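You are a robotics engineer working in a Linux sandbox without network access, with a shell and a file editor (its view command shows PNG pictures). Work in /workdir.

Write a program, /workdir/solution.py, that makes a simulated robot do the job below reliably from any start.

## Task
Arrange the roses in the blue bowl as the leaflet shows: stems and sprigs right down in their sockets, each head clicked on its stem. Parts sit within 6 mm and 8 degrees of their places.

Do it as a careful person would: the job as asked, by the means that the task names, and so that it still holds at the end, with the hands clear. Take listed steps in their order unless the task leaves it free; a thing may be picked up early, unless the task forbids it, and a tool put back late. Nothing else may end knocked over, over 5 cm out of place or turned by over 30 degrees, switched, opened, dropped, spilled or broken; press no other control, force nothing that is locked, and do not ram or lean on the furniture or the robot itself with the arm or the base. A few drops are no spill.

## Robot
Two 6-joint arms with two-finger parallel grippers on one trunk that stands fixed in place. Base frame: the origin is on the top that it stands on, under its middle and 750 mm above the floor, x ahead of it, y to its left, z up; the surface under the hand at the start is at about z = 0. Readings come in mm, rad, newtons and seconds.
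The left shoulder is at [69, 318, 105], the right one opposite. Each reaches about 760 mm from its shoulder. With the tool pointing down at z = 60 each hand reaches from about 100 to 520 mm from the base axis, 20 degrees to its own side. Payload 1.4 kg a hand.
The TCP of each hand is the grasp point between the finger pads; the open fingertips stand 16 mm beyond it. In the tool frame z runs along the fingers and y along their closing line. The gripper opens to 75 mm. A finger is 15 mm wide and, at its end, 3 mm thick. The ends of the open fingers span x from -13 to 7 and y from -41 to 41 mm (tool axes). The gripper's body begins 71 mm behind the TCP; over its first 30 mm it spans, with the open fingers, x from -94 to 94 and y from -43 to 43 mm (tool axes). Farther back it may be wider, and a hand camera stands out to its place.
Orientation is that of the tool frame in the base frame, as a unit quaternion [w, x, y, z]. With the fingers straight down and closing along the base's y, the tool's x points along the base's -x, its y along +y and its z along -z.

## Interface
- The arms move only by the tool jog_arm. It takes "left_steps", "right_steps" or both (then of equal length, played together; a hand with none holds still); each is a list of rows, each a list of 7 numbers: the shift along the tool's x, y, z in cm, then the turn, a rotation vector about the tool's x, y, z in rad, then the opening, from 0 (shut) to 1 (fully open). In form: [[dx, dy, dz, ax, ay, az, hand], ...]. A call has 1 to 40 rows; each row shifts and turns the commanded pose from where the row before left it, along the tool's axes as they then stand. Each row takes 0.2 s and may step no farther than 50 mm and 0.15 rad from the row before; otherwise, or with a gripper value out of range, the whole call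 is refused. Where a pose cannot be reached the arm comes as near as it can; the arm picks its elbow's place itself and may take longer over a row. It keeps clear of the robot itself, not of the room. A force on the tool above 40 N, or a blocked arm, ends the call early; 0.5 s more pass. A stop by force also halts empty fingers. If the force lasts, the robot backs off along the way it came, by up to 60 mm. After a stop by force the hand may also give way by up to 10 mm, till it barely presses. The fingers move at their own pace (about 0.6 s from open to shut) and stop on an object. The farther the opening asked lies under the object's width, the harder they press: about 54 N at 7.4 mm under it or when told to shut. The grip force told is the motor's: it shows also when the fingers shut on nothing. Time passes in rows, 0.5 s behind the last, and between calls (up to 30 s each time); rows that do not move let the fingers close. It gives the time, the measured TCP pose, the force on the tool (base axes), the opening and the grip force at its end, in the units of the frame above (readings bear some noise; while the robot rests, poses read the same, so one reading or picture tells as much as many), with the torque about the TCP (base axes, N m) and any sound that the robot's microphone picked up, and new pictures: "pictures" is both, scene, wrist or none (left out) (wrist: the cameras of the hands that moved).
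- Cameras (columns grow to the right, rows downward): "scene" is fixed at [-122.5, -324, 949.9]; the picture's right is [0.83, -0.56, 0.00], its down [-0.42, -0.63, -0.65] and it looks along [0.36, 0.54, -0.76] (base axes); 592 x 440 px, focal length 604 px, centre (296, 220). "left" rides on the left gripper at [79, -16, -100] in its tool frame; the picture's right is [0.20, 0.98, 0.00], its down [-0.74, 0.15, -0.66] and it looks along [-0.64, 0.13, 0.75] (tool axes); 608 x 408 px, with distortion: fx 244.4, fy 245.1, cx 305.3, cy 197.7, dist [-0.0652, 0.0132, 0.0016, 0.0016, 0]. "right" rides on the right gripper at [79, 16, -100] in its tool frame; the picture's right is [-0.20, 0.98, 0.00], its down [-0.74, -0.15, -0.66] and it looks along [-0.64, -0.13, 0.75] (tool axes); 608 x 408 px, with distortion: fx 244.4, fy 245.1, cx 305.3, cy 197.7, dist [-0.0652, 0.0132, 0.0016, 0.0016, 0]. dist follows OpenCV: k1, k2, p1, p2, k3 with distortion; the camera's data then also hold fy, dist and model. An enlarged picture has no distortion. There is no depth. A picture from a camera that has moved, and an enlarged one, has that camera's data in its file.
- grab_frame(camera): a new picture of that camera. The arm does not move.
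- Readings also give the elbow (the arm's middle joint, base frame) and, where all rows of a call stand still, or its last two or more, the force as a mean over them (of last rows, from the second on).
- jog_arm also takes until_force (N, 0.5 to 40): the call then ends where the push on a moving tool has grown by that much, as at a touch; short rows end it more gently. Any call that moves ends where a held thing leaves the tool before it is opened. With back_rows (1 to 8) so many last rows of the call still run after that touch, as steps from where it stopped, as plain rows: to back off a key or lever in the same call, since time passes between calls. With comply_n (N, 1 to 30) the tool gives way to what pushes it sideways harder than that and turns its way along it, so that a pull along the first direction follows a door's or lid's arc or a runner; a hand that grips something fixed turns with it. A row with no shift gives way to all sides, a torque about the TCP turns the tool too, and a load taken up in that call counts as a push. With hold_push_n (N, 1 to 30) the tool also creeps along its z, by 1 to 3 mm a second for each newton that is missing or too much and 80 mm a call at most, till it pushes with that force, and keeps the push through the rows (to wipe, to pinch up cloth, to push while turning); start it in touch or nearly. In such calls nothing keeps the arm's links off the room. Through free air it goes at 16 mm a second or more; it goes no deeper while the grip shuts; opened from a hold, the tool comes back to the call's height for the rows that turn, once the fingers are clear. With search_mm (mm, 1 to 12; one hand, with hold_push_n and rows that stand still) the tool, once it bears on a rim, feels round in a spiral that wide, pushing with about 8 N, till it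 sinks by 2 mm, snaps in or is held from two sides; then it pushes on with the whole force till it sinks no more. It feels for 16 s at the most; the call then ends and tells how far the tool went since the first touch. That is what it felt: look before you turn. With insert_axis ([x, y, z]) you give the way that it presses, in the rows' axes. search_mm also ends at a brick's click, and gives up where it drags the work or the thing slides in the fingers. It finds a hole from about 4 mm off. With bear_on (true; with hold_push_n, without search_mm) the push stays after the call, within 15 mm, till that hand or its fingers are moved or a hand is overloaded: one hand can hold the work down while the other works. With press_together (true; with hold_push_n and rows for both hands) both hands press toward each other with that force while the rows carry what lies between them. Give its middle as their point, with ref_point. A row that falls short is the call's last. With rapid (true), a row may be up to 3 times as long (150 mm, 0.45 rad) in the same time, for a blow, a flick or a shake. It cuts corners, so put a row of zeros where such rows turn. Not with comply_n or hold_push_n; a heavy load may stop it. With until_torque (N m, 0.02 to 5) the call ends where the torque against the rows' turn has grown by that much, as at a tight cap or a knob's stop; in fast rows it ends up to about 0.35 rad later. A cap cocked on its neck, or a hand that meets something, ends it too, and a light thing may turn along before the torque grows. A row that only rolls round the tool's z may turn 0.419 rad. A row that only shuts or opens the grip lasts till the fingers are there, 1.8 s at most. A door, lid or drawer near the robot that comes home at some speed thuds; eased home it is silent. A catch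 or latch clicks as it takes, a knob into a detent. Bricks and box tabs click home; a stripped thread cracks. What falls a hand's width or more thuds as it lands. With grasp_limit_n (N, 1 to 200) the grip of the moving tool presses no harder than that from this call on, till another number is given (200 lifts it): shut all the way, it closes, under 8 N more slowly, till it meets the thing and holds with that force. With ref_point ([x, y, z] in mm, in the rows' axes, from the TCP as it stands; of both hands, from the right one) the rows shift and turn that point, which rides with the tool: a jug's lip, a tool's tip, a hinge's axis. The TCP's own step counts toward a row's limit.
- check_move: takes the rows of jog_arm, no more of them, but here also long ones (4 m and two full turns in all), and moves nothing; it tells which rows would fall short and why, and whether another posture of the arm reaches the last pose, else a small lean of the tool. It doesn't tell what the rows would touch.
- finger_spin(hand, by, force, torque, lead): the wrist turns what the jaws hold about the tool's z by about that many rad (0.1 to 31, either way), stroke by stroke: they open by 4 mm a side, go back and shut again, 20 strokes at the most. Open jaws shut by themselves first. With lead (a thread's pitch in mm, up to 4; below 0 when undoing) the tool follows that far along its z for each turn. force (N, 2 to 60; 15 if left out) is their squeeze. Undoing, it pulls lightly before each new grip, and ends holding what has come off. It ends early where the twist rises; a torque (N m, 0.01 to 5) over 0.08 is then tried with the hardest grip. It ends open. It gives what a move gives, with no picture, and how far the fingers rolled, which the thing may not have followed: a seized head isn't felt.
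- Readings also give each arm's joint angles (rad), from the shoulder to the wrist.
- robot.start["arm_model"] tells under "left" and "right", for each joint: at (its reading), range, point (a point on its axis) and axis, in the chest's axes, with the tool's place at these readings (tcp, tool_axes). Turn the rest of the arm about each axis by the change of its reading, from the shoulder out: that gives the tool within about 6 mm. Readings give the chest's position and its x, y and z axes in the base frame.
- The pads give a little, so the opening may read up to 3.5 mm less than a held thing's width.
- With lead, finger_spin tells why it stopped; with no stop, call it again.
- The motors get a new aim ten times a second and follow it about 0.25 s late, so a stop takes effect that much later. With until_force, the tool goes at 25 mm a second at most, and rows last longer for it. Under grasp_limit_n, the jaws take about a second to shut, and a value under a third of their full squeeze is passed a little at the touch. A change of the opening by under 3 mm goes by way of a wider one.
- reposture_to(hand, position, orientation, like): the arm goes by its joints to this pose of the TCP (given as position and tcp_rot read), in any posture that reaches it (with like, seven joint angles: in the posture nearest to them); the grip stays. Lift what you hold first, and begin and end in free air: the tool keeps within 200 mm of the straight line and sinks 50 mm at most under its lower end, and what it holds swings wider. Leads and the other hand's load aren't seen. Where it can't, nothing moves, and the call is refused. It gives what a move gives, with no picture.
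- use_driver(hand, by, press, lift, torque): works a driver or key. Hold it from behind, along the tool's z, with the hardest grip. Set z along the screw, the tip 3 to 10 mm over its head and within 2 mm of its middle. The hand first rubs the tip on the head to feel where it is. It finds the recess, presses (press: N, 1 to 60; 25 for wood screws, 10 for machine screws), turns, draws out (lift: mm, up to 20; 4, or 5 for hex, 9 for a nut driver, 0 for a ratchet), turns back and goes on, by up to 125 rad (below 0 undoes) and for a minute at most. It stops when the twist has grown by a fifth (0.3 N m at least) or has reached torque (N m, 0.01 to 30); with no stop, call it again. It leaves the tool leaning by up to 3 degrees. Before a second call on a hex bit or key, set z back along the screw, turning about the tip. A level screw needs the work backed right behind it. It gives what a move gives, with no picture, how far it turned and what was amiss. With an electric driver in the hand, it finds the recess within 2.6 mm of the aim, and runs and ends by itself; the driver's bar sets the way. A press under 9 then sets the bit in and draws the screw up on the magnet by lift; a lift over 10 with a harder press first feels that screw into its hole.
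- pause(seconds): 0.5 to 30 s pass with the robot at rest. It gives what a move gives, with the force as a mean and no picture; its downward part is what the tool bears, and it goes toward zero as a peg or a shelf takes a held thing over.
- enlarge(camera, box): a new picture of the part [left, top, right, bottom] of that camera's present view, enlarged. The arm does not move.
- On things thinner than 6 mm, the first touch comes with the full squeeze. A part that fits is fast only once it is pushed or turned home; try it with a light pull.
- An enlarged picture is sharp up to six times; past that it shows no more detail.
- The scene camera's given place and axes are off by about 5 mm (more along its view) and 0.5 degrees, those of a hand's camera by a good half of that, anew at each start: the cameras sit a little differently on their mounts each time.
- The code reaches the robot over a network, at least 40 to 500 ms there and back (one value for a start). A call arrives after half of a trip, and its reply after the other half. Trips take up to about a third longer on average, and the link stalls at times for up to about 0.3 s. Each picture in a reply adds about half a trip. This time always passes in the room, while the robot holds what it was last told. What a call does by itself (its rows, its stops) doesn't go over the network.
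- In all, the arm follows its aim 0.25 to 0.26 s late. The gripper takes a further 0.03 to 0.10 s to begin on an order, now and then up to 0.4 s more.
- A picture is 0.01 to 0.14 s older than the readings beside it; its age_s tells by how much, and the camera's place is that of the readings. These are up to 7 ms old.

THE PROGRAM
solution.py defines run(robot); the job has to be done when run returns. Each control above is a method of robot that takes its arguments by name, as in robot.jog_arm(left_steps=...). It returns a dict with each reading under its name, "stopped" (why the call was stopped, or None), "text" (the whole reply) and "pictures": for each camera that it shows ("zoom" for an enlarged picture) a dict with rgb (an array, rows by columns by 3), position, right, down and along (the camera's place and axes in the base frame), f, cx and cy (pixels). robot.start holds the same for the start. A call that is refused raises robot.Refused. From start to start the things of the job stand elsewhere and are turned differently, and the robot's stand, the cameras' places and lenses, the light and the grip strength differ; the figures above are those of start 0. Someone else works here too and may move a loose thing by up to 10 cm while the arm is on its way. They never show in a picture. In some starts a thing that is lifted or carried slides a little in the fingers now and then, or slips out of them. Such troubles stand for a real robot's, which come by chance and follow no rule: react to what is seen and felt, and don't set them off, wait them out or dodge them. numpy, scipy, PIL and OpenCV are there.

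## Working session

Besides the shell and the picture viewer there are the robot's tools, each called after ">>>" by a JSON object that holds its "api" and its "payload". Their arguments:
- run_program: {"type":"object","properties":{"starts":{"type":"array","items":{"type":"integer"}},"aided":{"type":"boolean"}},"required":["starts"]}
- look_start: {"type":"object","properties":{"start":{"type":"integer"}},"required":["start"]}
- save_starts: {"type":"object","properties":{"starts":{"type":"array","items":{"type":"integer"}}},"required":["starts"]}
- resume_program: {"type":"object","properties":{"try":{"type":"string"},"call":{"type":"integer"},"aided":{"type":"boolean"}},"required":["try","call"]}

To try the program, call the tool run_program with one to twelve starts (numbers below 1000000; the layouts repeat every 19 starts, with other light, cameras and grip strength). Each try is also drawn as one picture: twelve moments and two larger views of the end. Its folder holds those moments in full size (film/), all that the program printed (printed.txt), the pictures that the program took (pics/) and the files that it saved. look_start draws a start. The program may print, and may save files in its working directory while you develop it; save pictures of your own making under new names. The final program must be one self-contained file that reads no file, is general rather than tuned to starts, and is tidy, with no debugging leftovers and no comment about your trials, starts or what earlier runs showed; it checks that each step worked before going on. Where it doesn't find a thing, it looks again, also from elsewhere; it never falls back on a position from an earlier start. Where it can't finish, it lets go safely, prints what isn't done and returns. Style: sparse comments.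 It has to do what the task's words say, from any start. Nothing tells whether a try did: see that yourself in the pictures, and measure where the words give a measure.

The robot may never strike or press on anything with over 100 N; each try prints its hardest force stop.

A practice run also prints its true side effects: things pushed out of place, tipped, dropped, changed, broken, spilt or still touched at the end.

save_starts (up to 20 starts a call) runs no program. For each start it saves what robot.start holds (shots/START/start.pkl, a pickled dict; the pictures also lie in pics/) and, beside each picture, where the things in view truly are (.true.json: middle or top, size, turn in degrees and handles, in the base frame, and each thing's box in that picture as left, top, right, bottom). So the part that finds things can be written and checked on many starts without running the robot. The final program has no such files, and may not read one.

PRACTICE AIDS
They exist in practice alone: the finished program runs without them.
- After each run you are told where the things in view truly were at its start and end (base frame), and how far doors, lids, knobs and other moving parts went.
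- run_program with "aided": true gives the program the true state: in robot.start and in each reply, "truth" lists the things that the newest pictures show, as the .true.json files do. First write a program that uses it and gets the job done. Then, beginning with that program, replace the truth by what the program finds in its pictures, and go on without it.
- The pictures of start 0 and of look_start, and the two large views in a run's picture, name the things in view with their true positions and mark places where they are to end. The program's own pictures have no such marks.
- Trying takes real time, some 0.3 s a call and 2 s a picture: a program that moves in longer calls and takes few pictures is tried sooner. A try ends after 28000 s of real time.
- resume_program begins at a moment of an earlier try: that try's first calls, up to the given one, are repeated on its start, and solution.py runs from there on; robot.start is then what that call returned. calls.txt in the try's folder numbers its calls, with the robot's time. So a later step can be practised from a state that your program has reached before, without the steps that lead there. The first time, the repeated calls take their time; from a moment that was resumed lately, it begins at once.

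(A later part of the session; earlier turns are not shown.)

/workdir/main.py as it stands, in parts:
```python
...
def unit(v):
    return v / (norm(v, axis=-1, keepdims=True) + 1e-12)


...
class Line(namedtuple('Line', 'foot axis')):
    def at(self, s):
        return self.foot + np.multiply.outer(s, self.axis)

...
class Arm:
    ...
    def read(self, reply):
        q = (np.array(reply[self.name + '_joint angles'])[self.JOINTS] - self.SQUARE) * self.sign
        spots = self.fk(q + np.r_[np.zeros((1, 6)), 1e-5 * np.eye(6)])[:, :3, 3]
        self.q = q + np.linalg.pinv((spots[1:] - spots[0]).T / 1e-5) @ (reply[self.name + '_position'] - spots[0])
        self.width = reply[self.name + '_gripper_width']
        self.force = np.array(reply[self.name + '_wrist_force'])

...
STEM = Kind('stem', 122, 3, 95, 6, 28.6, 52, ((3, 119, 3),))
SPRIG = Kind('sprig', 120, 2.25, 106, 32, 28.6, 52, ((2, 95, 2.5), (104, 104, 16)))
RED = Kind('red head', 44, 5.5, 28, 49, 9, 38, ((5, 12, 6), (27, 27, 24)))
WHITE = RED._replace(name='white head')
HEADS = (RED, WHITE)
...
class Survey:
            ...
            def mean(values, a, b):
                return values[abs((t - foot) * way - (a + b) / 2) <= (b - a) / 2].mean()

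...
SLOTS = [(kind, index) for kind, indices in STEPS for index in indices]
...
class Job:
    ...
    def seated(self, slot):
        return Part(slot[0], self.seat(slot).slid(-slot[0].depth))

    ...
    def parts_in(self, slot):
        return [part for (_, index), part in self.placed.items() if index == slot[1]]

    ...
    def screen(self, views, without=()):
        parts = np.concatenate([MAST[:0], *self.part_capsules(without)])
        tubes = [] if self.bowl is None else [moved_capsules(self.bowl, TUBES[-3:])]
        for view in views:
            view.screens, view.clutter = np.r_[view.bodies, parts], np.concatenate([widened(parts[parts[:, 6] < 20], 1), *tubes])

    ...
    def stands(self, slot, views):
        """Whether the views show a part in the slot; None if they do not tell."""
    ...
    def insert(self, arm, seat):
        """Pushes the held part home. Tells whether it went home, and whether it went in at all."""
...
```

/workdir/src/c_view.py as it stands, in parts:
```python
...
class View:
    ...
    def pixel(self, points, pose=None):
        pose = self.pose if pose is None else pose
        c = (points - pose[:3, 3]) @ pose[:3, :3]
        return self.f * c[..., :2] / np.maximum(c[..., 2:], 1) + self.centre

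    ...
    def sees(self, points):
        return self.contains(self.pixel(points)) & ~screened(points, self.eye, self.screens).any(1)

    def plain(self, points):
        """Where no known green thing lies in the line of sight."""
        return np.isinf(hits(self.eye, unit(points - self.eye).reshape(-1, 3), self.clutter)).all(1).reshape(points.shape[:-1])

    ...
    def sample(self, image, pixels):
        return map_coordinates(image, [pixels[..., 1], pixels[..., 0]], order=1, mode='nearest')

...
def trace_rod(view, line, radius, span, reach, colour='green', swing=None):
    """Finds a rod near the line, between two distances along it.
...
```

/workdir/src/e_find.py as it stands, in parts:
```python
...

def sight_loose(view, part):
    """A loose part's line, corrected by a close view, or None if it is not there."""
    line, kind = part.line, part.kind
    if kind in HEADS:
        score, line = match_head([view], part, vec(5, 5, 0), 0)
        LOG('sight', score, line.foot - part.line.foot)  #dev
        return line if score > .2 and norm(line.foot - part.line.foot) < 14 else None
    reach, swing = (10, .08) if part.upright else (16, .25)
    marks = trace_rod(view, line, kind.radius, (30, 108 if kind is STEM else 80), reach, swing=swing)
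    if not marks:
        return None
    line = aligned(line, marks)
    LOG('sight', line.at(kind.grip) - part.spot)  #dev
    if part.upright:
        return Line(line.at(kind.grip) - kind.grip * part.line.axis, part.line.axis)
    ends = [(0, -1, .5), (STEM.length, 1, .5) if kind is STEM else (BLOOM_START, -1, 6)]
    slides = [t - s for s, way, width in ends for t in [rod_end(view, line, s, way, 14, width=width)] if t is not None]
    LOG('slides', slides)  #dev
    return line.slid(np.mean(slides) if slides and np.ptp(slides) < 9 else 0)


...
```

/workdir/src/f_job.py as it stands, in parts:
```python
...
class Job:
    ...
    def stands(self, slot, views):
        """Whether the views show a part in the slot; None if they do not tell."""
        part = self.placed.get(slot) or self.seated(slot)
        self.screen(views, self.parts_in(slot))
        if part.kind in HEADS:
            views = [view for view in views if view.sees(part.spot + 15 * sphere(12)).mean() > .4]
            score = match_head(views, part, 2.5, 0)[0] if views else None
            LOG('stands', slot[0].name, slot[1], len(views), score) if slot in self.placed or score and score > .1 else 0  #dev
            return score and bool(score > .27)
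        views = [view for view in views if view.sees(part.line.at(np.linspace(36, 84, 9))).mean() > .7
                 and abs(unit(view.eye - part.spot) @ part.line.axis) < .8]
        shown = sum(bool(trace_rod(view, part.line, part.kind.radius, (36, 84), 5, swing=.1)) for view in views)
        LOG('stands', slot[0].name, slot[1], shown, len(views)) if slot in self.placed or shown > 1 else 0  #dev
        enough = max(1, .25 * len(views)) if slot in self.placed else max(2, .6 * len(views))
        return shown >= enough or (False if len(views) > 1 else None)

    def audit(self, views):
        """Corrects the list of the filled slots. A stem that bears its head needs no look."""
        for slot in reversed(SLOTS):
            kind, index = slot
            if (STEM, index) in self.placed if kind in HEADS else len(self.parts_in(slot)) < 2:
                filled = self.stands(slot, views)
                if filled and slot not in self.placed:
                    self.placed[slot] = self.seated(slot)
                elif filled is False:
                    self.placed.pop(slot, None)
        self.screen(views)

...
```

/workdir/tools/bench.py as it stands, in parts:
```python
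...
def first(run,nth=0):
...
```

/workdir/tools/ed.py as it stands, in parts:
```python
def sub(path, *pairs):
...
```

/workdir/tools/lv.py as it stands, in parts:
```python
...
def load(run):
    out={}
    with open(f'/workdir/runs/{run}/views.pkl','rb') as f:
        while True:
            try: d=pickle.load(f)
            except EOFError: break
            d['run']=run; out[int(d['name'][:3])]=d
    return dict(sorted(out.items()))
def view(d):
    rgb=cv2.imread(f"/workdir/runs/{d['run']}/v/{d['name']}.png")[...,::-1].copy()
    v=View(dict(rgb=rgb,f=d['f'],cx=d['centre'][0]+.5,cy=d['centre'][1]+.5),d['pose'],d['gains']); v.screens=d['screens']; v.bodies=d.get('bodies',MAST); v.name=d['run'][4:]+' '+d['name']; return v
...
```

```bash
cd /workdir && cat > /tmp/b6.py <<'EOF'
import sys; sys.path.insert(0,'/workdir/tools')
from bench import *
import itertools
out=[]
main.LOG=lambda *a: out.append(a)
src=open('/workdir/main.py').read()
for run in sys.argv[1:]:
    run=os.path.basename(run)
    for n in itertools.count(1):
        try: j,vs=first(run,n)
        except IndexError: break
        s=[]
        for slot in SLOTS:
            kind,index=slot
            if (STEM,index) in j.placed if kind in HEADS else len(j.parts_in(slot))<2:
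                out.clear(); r=j.stands(slot,vs)
                if out: s.append('%s%s%d:%s'%('+' if slot in j.placed else '-',kind.name[:2],index,('%.2f'%out[0][4]) if kind in HEADS and out[0][4] else '%s/%s'%out[0][3:5]))
        print(run[-6:],n,' '.join(s),flush=True)
EOF
(python3 /tmp/b6.py runs/015_* > /tmp/o1.txt 2>&1 &) ; python3 /tmp/b6.py runs/016_start57 runs/016_start64 2>&1 | tail -22; sleep 3; cat /tmp/o1.txt | head -30
```

```text
tart57 1 +st0:5/8 +st1:7/9 +st2:4/7 +st3:9/9 +st4:8/9 +st5:9/9 +sp6:10/10 +sp7:7/9 -wh3:0.12 -wh5:0.14
tart57 2 +st1:3/8 +st2:3/8 +st3:5/6 +st4:3/3 +st5:8/8 +sp6:7/7 +sp7:7/7 +re0:0.69 -wh4:0.12
tart57 3 +st2:3/8 +st3:6/8 +st4:3/4 +st5:8/9 +sp6:6/8 +sp7:5/6 +re0:0.64 +re1:0.82 -wh4:0.12 -wh5:0.14
tart57 4 +st2:3/7 +st3:8/10 +st4:4/4 +st5:6/7 +sp6:4/6 +sp7:7/7 +re0:0.64 +re1:0.88 -wh4:0.13 -wh5:0.15
tart57 5 +st2:2/7 +st3:5/8 +st4:2/2 +st5:7/7 +sp6:4/6 +sp7:6/6 +re0:0.64 +re1:0.80 -wh5:0.17
tart57 6 +st2:5/8 +st3:9/11 +st4:4/4 +st5:9/9 +sp6:5/8 +sp7:8/8 +re0:0.69 +re1:0.84 -wh4:0.14
tart57 7 +st2:3/7 +st3:7/10 +st4:3/3 +st5:9/9 +sp6:8/9 +sp7:7/7 +re0:0.66 +re1:0.82
tart57 8 +st2:4/9 +st3:4/7 +st4:3/4 +st5:5/7 +sp6:5/6 +sp7:7/8 +re0:0.63 +re1:0.81 -wh5:0.14
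tart57 9 +st2:3/7 +st3:5/8 +st4:3/3 +st5:8/8 +sp6:5/7 +sp7:6/6 +re0:0.70 +re1:0.84 -wh4:0.13
tart57 10 +st2:4/8 +st3:7/8 +st4:4/5 +st5:7/9 +sp6:8/9 +sp7:8/9 +re0:0.73 +re1:0.86 -wh5:0.15
tart57 11 +st2:2/4 +sp6:3/3 +sp7:1/1 +re0:0.68 +re1:0.82 +wh3:0.33 +wh4:0.61 +wh5:0.31
tart64 1 +st0:11/11
tart64 2 +st0:6/10 +st1:5/8 +st2:4/7 +st3:7/10 +st4:7/8 +st5:9/10 +sp6:9/10 -re0:0.11 -wh5:0.12
tart64 3 +st0:4/7 +st1:5/7 +st2:6/8 +st3:7/9 +st4:6/7 +st5:9/9 +sp6:11/12 -wh3:0.11 -wh5:0.13
tart64 4 +st0:6/10 +st1:5/7 +st2:2/6 +st3:8/10 +st4:5/5 +st5:4/5 +sp6:9/12 +sp8:3/4 -wh3:0.11 -wh5:0.11
tart64 5 +st0:6/8 +st1:5/8 +st2:2/6 +st3:8/9 +st4:4/5 +st5:7/9 +sp6:10/12 +sp8:3/4 -re0:0.11
tart64 6 +sp6:3/3 +sp7:4/5 +sp8:2/2 +re0:0.82 +re1:0.82 +re2:0.91 +wh3:0.43 +wh4:0.62 +wh5:0.42
tart48 1 +st0:7/9 +st1:6/8 +st2:5/6
tart48 2 +sp6:2/3 +sp7:2/2 +sp8:1/2 +re0:0.74 +re1:0.90 +re2:0.87 +wh3:0.40 +wh4:0.57 +wh5:0.37
tart49 1 +st4:5/5 +sp6:7/8 +sp7:7/8 +sp8:4/4 +re0:0.68 +re1:0.77 +re2:0.80 +wh3:0.51 +wh5:0.39
tart49 2 +sp6:2/2 +sp7:4/5 +sp8:2/2 +re0:0.76 +re1:0.82 +re2:0.84 +wh3:0.39 +wh4:0.64 +wh5:0.43
tart50 1 +st1:6/8 +st3:4/5 +st4:8/8 +st5:6/7 +sp6:11/11 +sp7:6/7 +sp8:4/4 +re0:0.78 +re2:0.80
tart50 2 +sp6:2/2 +sp7:2/3 +sp8:1/2 +re0:0.80 +re1:0.93 +re2:0.79 +wh3:0.38 +wh4:0.65 +wh5:0.32
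tart61 1 +sp6:2/2 +sp7:3/4 +sp8:2/2 +re0:0.78 +re1:0.84 +re2:0.85 +wh3:0.48 +wh4:0.71 +wh5:0.48
tart63 1 +st1:5/7 +st3:6/6 +st4:7/8 +st5:8/8 +sp6:9/9 +sp7:6/8 +sp8:3/4 +re0:0.75 -re1:0.10 +re2:0.77 -wh3:0.17
tart63 2 +sp6:3/4 +sp7:1/2 +sp8:1/2 +re0:0.71 +re1:0.88 +re2:0.79 +wh3:0.36 +wh4:0.64 +wh5:0.39
tart65 1 +st0:4/9 +st1:8/9 +st2:2/5 +st3:6/7 +st4:6/7 +st5:4/6 +sp6:8/10 +sp8:4/5 -re0:0.12
tart65 2 +st0:7/10 +st1:7/9 +st2:0/4 +st3:7/9 +st4:5/5 +st5:5/7 +sp6:11/12 +sp8:6/6 -re0:0.11 -wh3:0.13
tart65 3 +st0:6/9 +st1:8/9 +st2:3/5 +st3:7/8 +st4:6/6 +st5:6/7 +sp6:7/10 +sp8:6/6 -re0:0.11 -wh3:0.11
tart65 4 +st0:7/10 +st1:6/9 +st2:2/5 +st3:7/10 +st4:5/6 +st5:7/7 +sp6:12/12 +sp8:3/4 -re0:0.11 -wh3:0.12
tart65 5 +st0:7/8 +st1:6/8 +st2:2/6 +st3:7/9 +st4:6/6 +st5:7/7 +sp6:11/11 +sp8:4/4 -re0:0.11 -wh3:0.13
tart65 6 +st0:5/9 +st1:8/10 +st2:0/5 +st3:6/8 +st4:6/7 +st5:5/6 +sp6:7/9 +sp8:4/5 -re0:0.11 -re1:0.11 -wh5:0.11
tart65 7 +st0:7/10 +st1:5/7 +st2:2/5 +st3:7/8 +st4:6/7 +st5:5/6 +sp6:10/11 +sp8:3/4 -re0:0.11 -wh3:0.13
tart65 8 +st0:6/9 +st1:6/8 +st2:2/7 +st3:8/10 +st4:4/5 +st5:5/6 +sp6:11/13 +sp8:3/4
tart65 9 +sp6:2/3 +sp8:1/2 +re0:0.76 +re1:0.86 +re2:0.85 +wh3:0.45 +wh4:0.64 +wh5:0.40
```

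```bash
cd /workdir && cat > /tmp/b7.py <<'EOF'
import sys; sys.path.insert(0,'/workdir/tools')
from bench import *
import itertools
main.LOG=lambda *a:0
R=[]
for run in sys.argv[2:]:
    run=os.path.basename(run)
    for n in range(0,4):
        try: j,vs=first(run,n)
        except IndexError: break
        for slot in SLOTS[:9]:
            if len(j.parts_in(slot))<2:
                part=j.placed.get(slot) or j.seated(slot); j.screen(vs,j.parts_in(slot)); P=part.line.at(np.linspace(36,84,13)); row=[]
                for v in vs:
                    if abs(unit(v.eye-part.spot)@part.line.axis)>.85: continue
                    side=unit(np.cross(part.line.axis,v.eye-part.line.foot))
                    ok=v.sees(P)&v.plain(P[:,None]+np.outer([-2,2],side)).all(1)
                    if ok.sum()<5: continue
                    G=v.pixel(P[ok][:,None]+np.outer([-2,-1,0,1,2],side))
                    row.append((v.sample(v.green,G).mean(0).max(),v.sample(v.stalk,G).mean(0).max(),bool(trace_rod(v,part.line,part.kind.radius,(36,84),5,swing=.1))))
                R.append((run[-2:],n,slot[1],slot in j.placed,np.array(row).reshape(-1,3)))
pickle.dump(R,open(sys.argv[1],'wb'))
EOF
(python3 /tmp/b7.py /tmp/r1.pkl runs/015_* &) ; python3 /tmp/b7.py /tmp/r2.pkl runs/016_start57 runs/016_start64 runs/016_start84; sleep 25; python3 - <<'EOF'
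import pickle,numpy as np
np.set_printoptions(precision=2,suppress=True,linewidth=200)
R=pickle.load(open('/tmp/r1.pkl','rb'))+pickle.load(open('/tmp/r2.pkl','rb'))
for f in (True,False):
    A=np.concatenate([r[4] for r in R if r[3]==f]); print(f,len(A),np.percentile(A[:,:2],[1,5,25,50,75,95,99],axis=0).T,A[:,2].mean())
    M=np.array([[len(r[4]),*np.median(r[4],0)[:2]] for r in R if r[3]==f and len(r[4])]); print(' med',np.percentile(M,[0,2,10,50,90,98,100],axis=0).T, sum(len(r[4])==0 for r in R if r[3]==f))
for r in R:
    if len(r[4]) and (np.median(r[4][:,0])<.5 if r[3] else np.median(r[4][:,0])>.2): print(r[:4],r[4].T)
EOF
```

```text
True 706 [[0.21 0.42 0.74 0.89 0.98 1.   1.  ]
 [0.46 0.81 1.   1.   1.   1.   1.  ]] 0.9320113
 med [[ 1.    2.    4.    7.   10.   11.   12.  ]
 [ 0.43  0.51  0.63  0.87  0.97  1.    1.  ]
 [ 0.82  0.89  0.99  1.    1.    1.    1.  ]] 0
False 1094 [[0.   0.   0.   0.   0.02 0.14 0.29]
 [0.   0.   0.   0.   0.06 0.39 0.57]] 0.0073126145
 med [[ 1.    4.    6.   10.   11.   12.   12.  ]
 [ 0.    0.    0.    0.    0.03  0.13  0.22]
 [ 0.    0.    0.    0.    0.09  0.29  0.47]] 0
('49', 1, 7, True) [[0.77 0.98 1.   0.4  0.03 0.37 0.19 0.82 0.43]
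 [1.   1.   0.97 0.9  0.1  0.77 0.46 0.96 0.92]
 [1.   1.   0.   1.   0.   1.   1.   1.   1.  ]]
('64', 2, 8, False) [[0.22]
 [0.47]
 [0.  ]]
```

```bash
cd /workdir && cat > /tmp/e2.py <<'EOF'
import sys; sys.path.insert(0,'/workdir/tools')
from ed import sub
sub('src/f_job.py',
("        views = [view for view in views if view.sees(part.line.at(np.linspace(36","    def audit"),'''        scores = [score for view in views for score in [rod_shows(view, part.line)] if score is not None]
        LOG('stands', slot[0].name, slot[1], np.array(scores)) if scores and (slot in self.placed) != (np.median(scores) > .66) else 0  #dev
        return bool(np.median(scores) > .66) if len(scores) > (slot not in self.placed) else None

''')
sub('src/e_find.py',
"def sight_loose(view, part):",'''def rod_shows(view, line):
    """How green it is, up to 1, where a rod would stand out of its socket; None if the view does not tell."""
    points = line.at(np.linspace(36, 84, 13))
    strip = points[:, None] + np.outer(np.arange(-2.5, 2.6), unit(np.cross(line.axis, view.eye - line.foot)))
    clear = view.sees(points) & view.plain(strip).all(1)
    if clear.sum() < 5 or abs(unit(view.eye - points[6]) @ line.axis) > .85:
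        return None
    return view.sample(np.clip(2 * view.green, view.stalk, 1), view.pixel(strip[clear])).mean(0).max()


def sight_loose(view, part):''')
EOF
python3 /tmp/e2.py && ./build.sh && cat > /tmp/b8.py <<'EOF'
import sys; sys.path.insert(0,'/workdir/tools')
from bench import *
main.LOG=lambda *a:0
K={k.name:k for k in (STEM,SPRIG,RED,WHITE)}
for run in sys.argv[1:]:
    run=os.path.basename(run); D=list(load(run).values()); s=[]
    for a,b in zip(D,D[1:]):
        if 'done' in a['name'] and 'done' in b['name'] and not b['name'].endswith('_s'):
            j=Job.__new__(Job); j.bowl=a['bowl']; j.loose=a['loose']; j.placed={(K[x],y):p for (x,y),p in a['placed'].items()}
            slot=list(j.placed)[-1]
            if slot[0] in HEADS: continue
            vs=[view(a),view(b)]; j.screen(vs,j.parts_in(slot))
            s.append('/'.join('-' if x is None else '%.1f'%x for x in [rod_shows(v,j.placed[slot].line) for v in vs]))
    print(run[-2:],' '.join(s))
EOF
python3 /tmp/b8.py runs/015_* runs/016_*
```

```text
48 1.0/1.0 1.0/1.0 1.0/1.0 1.0/1.0 1.0/1.0 1.0/1.0 -/1.0 1.0/1.0 1.0/1.0
49 1.0/1.0 1.0/1.0 1.0/1.0 1.0/1.0 1.0/1.0 1.0/1.0 -/1.0 1.0/1.0 1.0/1.0
50 1.0/1.0 1.0/1.0 1.0/1.0 1.0/1.0 1.0/1.0 1.0/1.0 1.0/1.0 1.0/1.0 1.0/1.0
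61 1.0/1.0 1.0/1.0 1.0/1.0 1.0/1.0 1.0/1.0 -/1.0 -/1.0 1.0/1.0 1.0/1.0
63 1.0/- 1.0/1.0 1.0/1.0 1.0/1.0 1.0/1.0 1.0/1.0 -/1.0 1.0/1.0 1.0/1.0
65 1.0/1.0 1.0/1.0 1.0/1.0 1.0/1.0 1.0/1.0 1.0/1.0 -/1.0 1.0/1.0
57 1.0/1.0 1.0/1.0 1.0/1.0 1.0/1.0 1.0/1.0 -/1.0 -/1.0 -/1.0
59 1.0/1.0 1.0/1.0 1.0/1.0 1.0/1.0 1.0/1.0 -/1.0 -/1.0
64 1.0/1.0 1.0/1.0 1.0/1.0 1.0/1.0 1.0/1.0 1.0/1.0 1.0/1.0 1.0/1.0 1.0/1.0
84 1.0/1.0 1.0/1.0 1.0/1.0 1.0/1.0 1.0/1.0 1.0/1.0 1.0/1.0 1.0/1.0
```

>>> {"api": "run_program", "payload": {"starts": [103,99,101,104,107,108,95,97]}}

```text
start 103: the program ran to its end; ended at 966 s after 601 calls; force stops 0; side effects: none; picture: runs/017_start103/film.png
truly, at the start (base frame, mm): rose stem middle [242.0, 361.0, 69.0], turned -90.0 degrees; rose stem middle [294.0, 361.0, 69.0], turned -90.0 degrees; green sprig middle [508.0, 289.0, 16.0], turned 133.0 degrees; rose stem middle [346.0, 361.0, 69.0], turned -90.0 degrees; rose stem middle [398.0, 361.0, 69.0], turned -90.0 degrees; green sprig middle [427.0, 299.0, 68.0], turned -90.0 degrees; rose stem middle [450.0, 361.0, 69.0], turned -90.0 degrees; rose stem middle [502.0, 361.0, 69.0], turned -90.0 degrees; green sprig middle [422.0, 126.0, 68.0], turned -90.0 degrees; red rose head middle [251.0, 88.0, 30.0], turned 4.0 degrees; white rose head middle [330.0, 54.0, 30.0], turned -50.0 degrees; red rose head middle [496.0, 54.0, 30.0], turned -10.0 degrees; white rose head middle [413.0, 54.0, 30.0], turned 30.0 degrees; red rose head middle [496.0, 137.0, 30.0], turned 70.0 degrees; white rose head middle [496.0, 220.0, 30.0], turned 110.0 degrees; red cloth napkin middle [305.0, 558.0, 20.0], its own corners [[343.0, 545.0, 1.0], [339.0, 443.0, 1.0], [367.0, 500.0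, 24.0], [301.0, 664.0, 1.0]], 20% lying open
truly, at the end (base frame, mm): rose stem middle [305.0, 184.0, 128.0], turned -144.0 degrees; rose stem middle [347.0, 154.0, 120.0], turned -175.0 degrees; green sprig middle [380.0, 205.0, 120.0], turned 71.0 degrees; rose stem middle [257.0, 206.0, 120.0], turned 122.0 degrees; rose stem middle [342.0, 206.0, 128.0], turned -132.0 degrees; green sprig middle [286.0, 260.0, 120.0], turned -65.0 degrees; rose stem middle [347.0, 258.0, 120.0], turned -150.0 degrees; rose stem middle [305.0, 227.0, 128.0], turned -162.0 degrees; green sprig middle [285.0, 152.0, 120.0], turned -165.0 degrees; red rose head middle [360.0, 205.0, 199.0], turned -67.0 degrees; white rose head middle [218.0, 205.0, 182.0], turned -168.0 degrees; red rose head middle [296.0, 243.0, 199.0], turned -29.0 degrees; white rose head middle [367.0, 120.0, 182.0], turned 67.0 degrees; red rose head middle [297.0, 168.0, 199.0], turned 137.0 degrees; white rose head middle [366.0, 292.0, 182.0], turned 164.0 degrees; red cloth napkin middle [305.0, 558.0, 20.0], its own corners [[343.0, 545.0, 1.0], [339.0, 443.0, 1.0], [367.0, 500.0, 24.0], [301.0, 664.0, 1.0]], 20% lying open
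the stem is not where it was

start 99: the program ran to its end; ended at 814 s after 528 calls; force stops 0; side effects: none; picture: runs/017_start99/film.png
truly, at the start (base frame, mm): rose stem middle [242.0, 411.0, 69.0], turned -90.0 degrees; rose stem middle [294.0, 411.0, 69.0], turned -90.0 degrees; green sprig middle [497.0, 342.0, 68.0], turned -90.0 degrees; rose stem middle [346.0, 411.0, 69.0], turned -90.0 degrees; rose stem middle [398.0, 411.0, 69.0], turned -90.0 degrees; green sprig middle [427.0, 349.0, 68.0], turned -90.0 degrees; rose stem middle [450.0, 411.0, 69.0], turned -90.0 degrees; rose stem middle [502.0, 411.0, 69.0], turned -90.0 degrees; green sprig middle [422.0, 176.0, 68.0], turned -90.0 degrees; red rose head middle [191.0, 109.0, 17.0], turned 78.0 degrees; white rose head middle [330.0, 104.0, 30.0], turned -50.0 degrees; red rose head middle [496.0, 104.0, 30.0], turned -10.0 degrees; white rose head middle [413.0, 104.0, 30.0], turned 30.0 degrees; red rose head middle [496.0, 187.0, 30.0], turned 70.0 degrees; white rose head middle [496.0, 270.0, 30.0], turned 110.0 degrees; red cloth napkin middle [305.0, 608.0, 20.0], its own corners [[343.0, 595.0, 1.0], [339.0, 493.0, 1.0], [367.0, 550.0, 24.0], [301.0, 714.0, 1.0]], 20% lying open
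truly, at the end (base frame, mm): rose stem middle [305.0, 278.0, 128.0], turned -73.0 degrees; rose stem middle [342.0, 256.0, 128.0], turned -75.0 degrees; green sprig middle [379.0, 256.0, 120.0], turned -61.0 degrees; rose stem middle [347.0, 308.0, 120.0], turned -62.0 degrees; rose stem middle [305.0, 234.0, 128.0], turned -168.0 degrees; green sprig middle [285.0, 310.0, 120.0], turned -55.0 degrees; rose stem middle [347.0, 204.0, 120.0], turned -103.0 degrees; rose stem middle [257.0, 257.0, 120.0], turned -42.0 degrees; green sprig middle [285.0, 202.0, 120.0], turned -169.0 degrees; red rose head middle [296.0, 219.0, 199.0], turned -53.0 degrees; white rose head middle [366.0, 342.0, 183.0], turned -76.0 degrees; red rose head middle [360.0, 256.0, 199.0], turned 45.0 degrees; white rose head middle [366.0, 169.0, 182.0], turned 2.0 degrees; red rose head middle [296.0, 293.0, 199.0], turned 172.0 degrees; white rose head middle [218.0, 257.0, 182.0], turned -173.0 degrees; red cloth napkin middle [305.0, 608.0, 20.0], its own corners [[343.0, 595.0, 1.0], [339.0, 493.0, 1.0], [367.0, 550.0, 24.0], [301.0, 714.0, 1.0]], 20% lying open

start 101: the program ran to its end; ended at 1617 s after 746 calls; force stops 0; side effects: none; picture: runs/017_start101/film.png
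truly, at the start (base frame, mm): rose stem middle [192.0, 411.0, 69.0], turned -90.0 degrees; rose stem middle [244.0, 411.0, 69.0], turned -90.0 degrees; green sprig middle [447.0, 342.0, 68.0], turned -90.0 degrees; rose stem middle [296.0, 411.0, 69.0], turned -90.0 degrees; rose stem middle [348.0, 411.0, 69.0], turned -90.0 degrees; green sprig middle [375.0, 352.0, 68.0], turned -86.0 degrees; rose stem middle [400.0, 411.0, 69.0], turned -90.0 degrees; rose stem middle [452.0, 411.0, 69.0], turned -90.0 degrees; green sprig middle [372.0, 176.0, 68.0], turned -90.0 degrees; red rose head middle [71.0, 89.0, 22.0], turned -87.0 degrees; white rose head middle [280.0, 104.0, 30.0], turned -50.0 degrees; red rose head middle [446.0, 104.0, 30.0], turned -10.0 degrees; white rose head middle [363.0, 104.0, 30.0], turned 30.0 degrees; red rose head middle [446.0, 187.0, 30.0], turned 70.0 degrees; white rose head middle [446.0, 270.0, 30.0], turned 110.0 degrees; red cloth napkin middle [255.0, 608.0, 20.0], its own corners [[293.0, 595.0, 1.0], [289.0, 493.0, 1.0], [317.0, 550.0, 24.0], [251.0, 714.0, 1.0]], 20% lying open
truly, at the end (base frame, mm): rose stem middle [292.0, 255.0, 128.0], turned -98.0 degrees; rose stem middle [256.0, 232.0, 128.0], turned -132.0 degrees; green sprig middle [330.0, 258.0, 120.0], turned -67.0 degrees; rose stem middle [301.0, 204.0, 120.0], turned -113.0 degrees; rose stem middle [254.0, 275.0, 128.0], turned -63.0 degrees; green sprig middle [240.0, 198.0, 120.0], turned -131.0 degrees; rose stem middle [295.0, 308.0, 120.0], turned -60.0 degrees; rose stem middle [209.0, 249.0, 121.0], turned -151.0 degrees; green sprig middle [233.0, 306.0, 120.0], turned -93.0 degrees; red rose head middle [249.0, 216.0, 199.0], turned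 70.0 degrees; white rose head middle [120.0, 112.0, 17.0], turned -11.0 degrees; red rose head middle [310.0, 256.0, 199.0], turned 32.0 degrees; white rose head middle [323.0, 172.0, 182.0], turned 3.0 degrees; red rose head middle [245.0, 291.0, 199.0], turned 174.0 degrees; white rose head middle [313.0, 343.0, 182.0], turned -142.0 degrees; red cloth napkin middle [255.0, 608.0, 20.0], its own corners [[293.0, 595.0, 1.0], [289.0, 493.0, 1.0], [317.0, 550.0, 24.0], [251.0, 714.0, 1.0]], 20% lying open
the white head shows from too few sides
the white head shows from too few sides
the white head shows from too few sides
the fingers missed the white head
the right arm was stopped: stopped in row 19 (right hand): the arm was blocked; the commanded pose is now the measured one
the white head does not show over its seat
the white head does not show over its seat
the white head does not go home
Not done: a white head for a white socket

start 104: the program ran to its end; ended at 989 s after 633 calls; force stops 0; side effects: none; picture: runs/017_start104/film.png
truly, at the start (base frame, mm): rose stem middle [192.0, 361.0, 69.0], turned -90.0 degrees; rose stem middle [244.0, 361.0, 69.0], turned -90.0 degrees; green sprig middle [445.0, 295.0, 68.0], turned -94.0 degrees; rose stem middle [296.0, 361.0, 69.0], turned -90.0 degrees; rose stem middle [348.0, 361.0, 69.0], turned -90.0 degrees; green sprig middle [377.0, 299.0, 68.0], turned -90.0 degrees; rose stem middle [400.0, 361.0, 69.0], turned -90.0 degrees; rose stem middle [452.0, 361.0, 69.0], turned -90.0 degrees; green sprig middle [372.0, 126.0, 68.0], turned -90.0 degrees; red rose head middle [88.0, 125.0, 22.0], turned 144.0 degrees; white rose head middle [280.0, 54.0, 30.0], turned -50.0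 degrees; red rose head middle [446.0, 54.0, 30.0], turned -10.0 degrees; white rose head middle [363.0, 54.0, 30.0], turned 30.0 degrees; red rose head middle [456.0, 124.0, 30.0], turned 98.0 degrees; white rose head middle [446.0, 220.0, 30.0], turned 110.0 degrees; red cloth napkin middle [255.0, 558.0, 20.0], its own corners [[293.0, 545.0, 1.0], [289.0, 443.0, 1.0], [317.0, 500.0, 24.0], [251.0, 664.0, 1.0]], 20% lying open
truly, at the end (base frame, mm): rose stem middle [297.0, 154.0, 120.0], turned -178.0 degrees; rose stem middle [207.0, 206.0, 120.0], turned 99.0 degrees; green sprig middle [330.0, 206.0, 120.0], turned -71.0 degrees; rose stem middle [297.0, 258.0, 120.0], turned -139.0 degrees; rose stem middle [255.0, 184.0, 128.0], turned -108.0 degrees; green sprig middle [236.0, 261.0, 120.0], turned -24.0 degrees; rose stem middle [292.0, 206.0, 128.0], turned -59.0 degrees; rose stem middle [254.0, 227.0, 128.0], turned -19.0 degrees; green sprig middle [235.0, 152.0, 120.0], turned -172.0 degrees; red rose head middle [310.0, 206.0, 199.0], turned 148.0 degrees; white rose head middle [317.0, 292.0, 182.0], turned -46.0 degrees; red rose head middle [245.0, 243.0, 199.0], turned 29.0 degrees; white rose head middle [316.0, 120.0, 182.0], turned -10.0 degrees; red rose head middle [246.0, 169.0, 199.0], turned 26.0 degrees; white rose head middle [168.0, 205.0, 182.0], turned 78.0 degrees; red cloth napkin middle [255.0, 558.0, 20.0], its own corners [[293.0, 545.0, 1.0], [289.0, 443.0, 1.0], [317.0, 500.0, 24.0], [251.0, 664.0, 1.0]], 20% lying open
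the stem is not where it was

start 107: the program ran to its end; ended at 875 s after 540 calls; force stops 0; side effects: none; picture: runs/017_start107/film.png
truly, at the start (base frame, mm): rose stem middle [242.0, 361.0, 69.0], turned -90.0 degrees; rose stem middle [294.0, 361.0, 69.0], turned -90.0 degrees; green sprig middle [497.0, 292.0, 68.0], turned -90.0 degrees; rose stem middle [346.0, 361.0, 69.0], turned -90.0 degrees; rose stem middle [398.0, 361.0, 69.0], turned -90.0 degrees; green sprig middle [427.0, 299.0, 68.0], turned -90.0 degrees; rose stem middle [450.0, 361.0, 69.0], turned -90.0 degrees; rose stem middle [502.0, 361.0, 69.0], turned -90.0 degrees; green sprig middle [422.0, 126.0, 68.0], turned -90.0 degrees; red rose head middle [182.0, 232.0, 22.0], turned 24.0 degrees; white rose head middle [330.0, 54.0, 30.0], turned -50.0 degrees; red rose head middle [496.0, 54.0, 30.0], turned -10.0 degrees; white rose head middle [413.0, 54.0, 30.0], turned 30.0 degrees; red rose head middle [496.0, 137.0, 30.0], turned 70.0 degrees; white rose head middle [496.0, 220.0, 30.0], turned 110.0 degrees; red cloth napkin middle [305.0, 558.0, 20.0], its own corners [[343.0, 545.0, 1.0], [339.0, 443.0, 1.0], [367.0, 500.0, 24.0], [301.0, 664.0, 1.0]], 20% lying open
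truly, at the end (base frame, mm): rose stem middle [347.0, 154.0, 120.0], turned -162.0 degrees; rose stem middle [347.0, 258.0, 120.0], turned -40.0 degrees; green sprig middle [380.0, 206.0, 120.0], turned -71.0 degrees; rose stem middle [257.0, 206.0, 120.0], turned -123.0 degrees; rose stem middle [342.0, 205.0, 128.0], turned -98.0 degrees; green sprig middle [286.0, 260.0, 120.0], turned -21.0 degrees; rose stem middle [304.0, 227.0, 128.0], turned -26.0 degrees; rose stem middle [304.0, 185.0, 128.0], turned -130.0 degrees; green sprig middle [286.0, 152.0, 120.0], turned -179.0 degrees; red rose head middle [360.0, 205.0, 199.0], turned 14.0 degrees; white rose head middle [367.0, 121.0, 182.0], turned -103.0 degrees; red rose head middle [295.0, 169.0, 199.0], turned -24.0 degrees; white rose head middle [367.0, 292.0, 182.0], turned 18.0 degrees; red rose head middle [295.0, 243.0, 199.0], turned 111.0 degrees; white rose head middle [218.0, 207.0, 182.0], turned 121.0 degrees; red cloth napkin middle [305.0, 558.0, 20.0], its own corners [[343.0, 545.0, 1.0], [339.0, 443.0, 1.0], [367.0, 500.0, 24.0], [301.0, 664.0, 1.0]], 20% lying open

start 108: the program ran to its end; ended at 829 s after 547 calls; force stops 0; side effects: none; picture: runs/017_start108/film.png
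truly, at the start (base frame, mm): rose stem middle [192.0, 361.0, 69.0], turned -90.0 degrees; rose stem middle [244.0, 361.0, 69.0], turned -90.0 degrees; green sprig middle [447.0, 292.0, 68.0], turned -90.0 degrees; rose stem middle [296.0, 361.0, 69.0], turned -90.0 degrees; rose stem middle [348.0, 361.0, 69.0], turned -90.0 degrees; green sprig middle [377.0, 299.0, 68.0], turned -90.0 degrees; rose stem middle [400.0, 361.0, 69.0], turned -90.0 degrees; rose stem middle [452.0, 361.0, 69.0], turned -90.0 degrees; green sprig middle [372.0, 126.0, 68.0], turned -90.0 degrees; red rose head middle [124.0, 99.0, 22.0], turned 178.0 degrees; white rose head middle [280.0, 54.0, 30.0], turned -50.0 degrees; red rose head middle [446.0, 54.0, 30.0], turned -10.0 degrees; white rose head middle [363.0, 54.0, 30.0], turned 30.0 degrees; red rose head middle [446.0, 137.0, 30.0], turned 70.0 degrees; white rose head middle [446.0, 220.0, 30.0], turned 110.0 degrees; red cloth napkin middle [255.0, 558.0, 20.0], its own corners [[293.0, 545.0, 1.0], [289.0, 443.0, 1.0], [317.0, 500.0, 24.0], [251.0, 664.0, 1.0]], 20% lying open
truly, at the end (base frame, mm): rose stem middle [255.0, 228.0, 128.0], turned -149.0 degrees; rose stem middle [292.0, 207.0, 128.0], turned -112.0 degrees; green sprig middle [329.0, 206.0, 120.0], turned -61.0 degrees; rose stem middle [297.0, 154.0, 120.0], turned -117.0 degrees; rose stem middle [255.0, 184.0, 128.0], turned -173.0 degrees; green sprig middle [235.0, 152.0, 120.0], turned -165.0 degrees; rose stem middle [297.0, 258.0, 120.0], turned -81.0 degrees; rose stem middle [207.0, 206.0, 120.0], turned -136.0 degrees; green sprig middle [236.0, 260.0, 120.0], turned -64.0 degrees; red rose head middle [246.0, 243.0, 199.0], turned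 -176.0 degrees; white rose head middle [316.0, 292.0, 182.0], turned -84.0 degrees; red rose head middle [246.0, 168.0, 199.0], turned 7.0 degrees; white rose head middle [318.0, 121.0, 182.0], turned 14.0 degrees; red rose head middle [310.0, 207.0, 199.0], turned 122.0 degrees; white rose head middle [168.0, 206.0, 182.0], turned 91.0 degrees; red cloth napkin middle [255.0, 558.0, 20.0], its own corners [[293.0, 545.0, 1.0], [289.0, 443.0, 1.0], [317.0, 500.0, 24.0], [251.0, 664.0, 1.0]], 20% lying open

start 95: the program ran to its end; ended at 978 s after 555 calls; force stops 0; side effects: none; picture: runs/017_start95/film.png
truly, at the start (base frame, mm): rose stem middle [242.0, 361.0, 69.0], turned -90.0 degrees; rose stem middle [294.0, 361.0, 69.0], turned -90.0 degrees; green sprig middle [497.0, 292.0, 68.0], turned -90.0 degrees; rose stem middle [346.0, 361.0, 69.0], turned -90.0 degrees; rose stem middle [398.0, 361.0, 69.0], turned -90.0 degrees; green sprig middle [427.0, 301.0, 68.0], turned -93.0 degrees; rose stem middle [450.0, 361.0, 69.0], turned -90.0 degrees; rose stem middle [502.0, 361.0, 69.0], turned -90.0 degrees; green sprig middle [422.0, 126.0, 68.0], turned -90.0 degrees; red rose head middle [146.0, 67.0, 22.0], turned -57.0 degrees; white rose head middle [330.0, 54.0, 30.0], turned -50.0 degrees; red rose head middle [496.0, 54.0, 30.0], turned -10.0 degrees; white rose head middle [413.0, 54.0, 30.0], turned 30.0 degrees; red rose head middle [496.0, 137.0, 30.0], turned 70.0 degrees; white rose head middle [484.0, 233.0, 30.0], turned 68.0 degrees; red cloth napkin middle [305.0, 558.0, 20.0], its own corners [[343.0, 545.0, 1.0], [339.0, 443.0, 1.0], [367.0, 500.0, 24.0], [301.0, 664.0, 1.0]], 20% lying open
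truly, at the end (base frame, mm): rose stem middle [347.0, 258.0, 120.0], turned -177.0 degrees; rose stem middle [347.0, 154.0, 120.0], turned -129.0 degrees; green sprig middle [380.0, 206.0, 120.0], turned -73.0 degrees; rose stem middle [257.0, 206.0, 120.0], turned -138.0 degrees; rose stem middle [304.0, 185.0, 128.0], turned -128.0 degrees; green sprig middle [285.0, 152.0, 120.0], turned -134.0 degrees; rose stem middle [342.0, 206.0, 128.0], turned -92.0 degrees; rose stem middle [305.0, 228.0, 128.0], turned -105.0 degrees; green sprig middle [286.0, 260.0, 120.0], turned -65.0 degrees; red rose head middle [360.0, 206.0, 199.0], turned -67.0 degrees; white rose head middle [367.0, 121.0, 183.0], turned -88.0 degrees; red rose head middle [294.0, 169.0, 199.0], turned 26.0 degrees; white rose head middle [366.0, 293.0, 182.0], turned 17.0 degrees; red rose head middle [296.0, 243.0, 199.0], turned 94.0 degrees; white rose head middle [218.0, 205.0, 182.0], turned -53.0 degrees; red cloth napkin middle [305.0, 558.0, 20.0], its own corners [[343.0, 545.0, 1.0], [339.0, 443.0, 1.0], [367.0, 500.0, 24.0], [301.0, 664.0, 1.0]], 20% lying open
the stem shows from too few sides

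start 97: the program ran to its end; ended at 934 s after 574 calls; force stops 0; side effects: none; picture: runs/017_start97/film.png
truly, at the start (base frame, mm): rose stem middle [242.0, 411.0, 69.0], turned -90.0 degrees; rose stem middle [294.0, 411.0, 69.0], turned -90.0 degrees; green sprig middle [497.0, 342.0, 68.0], turned -90.0 degrees; rose stem middle [346.0, 411.0, 69.0], turned -90.0 degrees; rose stem middle [398.0, 411.0, 69.0], turned -90.0 degrees; green sprig middle [427.0, 349.0, 68.0], turned -90.0 degrees; rose stem middle [450.0, 411.0, 69.0], turned -90.0 degrees; rose stem middle [502.0, 411.0, 69.0], turned -90.0 degrees; green sprig middle [422.0, 176.0, 68.0], turned -90.0 degrees; red rose head middle [134.0, 196.0, 22.0], turned -25.0 degrees; white rose head middle [330.0, 104.0, 30.0], turned -50.0 degrees; red rose head middle [497.0, 82.0, 30.0], turned -176.0 degrees; white rose head middle [413.0, 104.0, 30.0], turned 30.0 degrees; red rose head middle [496.0, 187.0, 30.0], turned 70.0 degrees; white rose head middle [496.0, 270.0, 30.0], turned 110.0 degrees; red cloth napkin middle [305.0, 608.0, 20.0], its own corners [[343.0, 595.0, 1.0], [339.0, 493.0, 1.0], [367.0, 550.0, 24.0], [301.0, 714.0, 1.0]], 20% lying open
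truly, at the end (base frame, mm): rose stem middle [347.0, 204.0, 120.0], turned -102.0 degrees; rose stem middle [305.0, 235.0, 128.0], turned -136.0 degrees; green sprig middle [380.0, 256.0, 120.0], turned -59.0 degrees; rose stem middle [257.0, 256.0, 120.0], turned -110.0 degrees; rose stem middle [342.0, 256.0, 128.0], turned -104.0 degrees; green sprig middle [286.0, 202.0, 120.0], turned -156.0 degrees; rose stem middle [347.0, 308.0, 120.0], turned -75.0 degrees; rose stem middle [305.0, 278.0, 128.0], turned -65.0 degrees; green sprig middle [286.0, 310.0, 120.0], turned -84.0 degrees; red rose head middle [296.0, 219.0, 199.0], turned -99.0 degrees; white rose head middle [366.0, 342.0, 182.0], turned -89.0 degrees; red rose head middle [360.0, 256.0, 199.0], turned 136.0 degrees; white rose head middle [366.0, 170.0, 182.0], turned 5.0 degrees; red rose head middle [296.0, 294.0, 199.0], turned 164.0 degrees; white rose head middle [218.0, 255.0, 182.0], turned -171.0 degrees; red cloth napkin middle [305.0, 608.0, 20.0], its own corners [[343.0, 595.0, 1.0], [339.0, 493.0, 1.0], [367.0, 550.0, 24.0], [301.0, 714.0, 1.0]], 20% lying open
```

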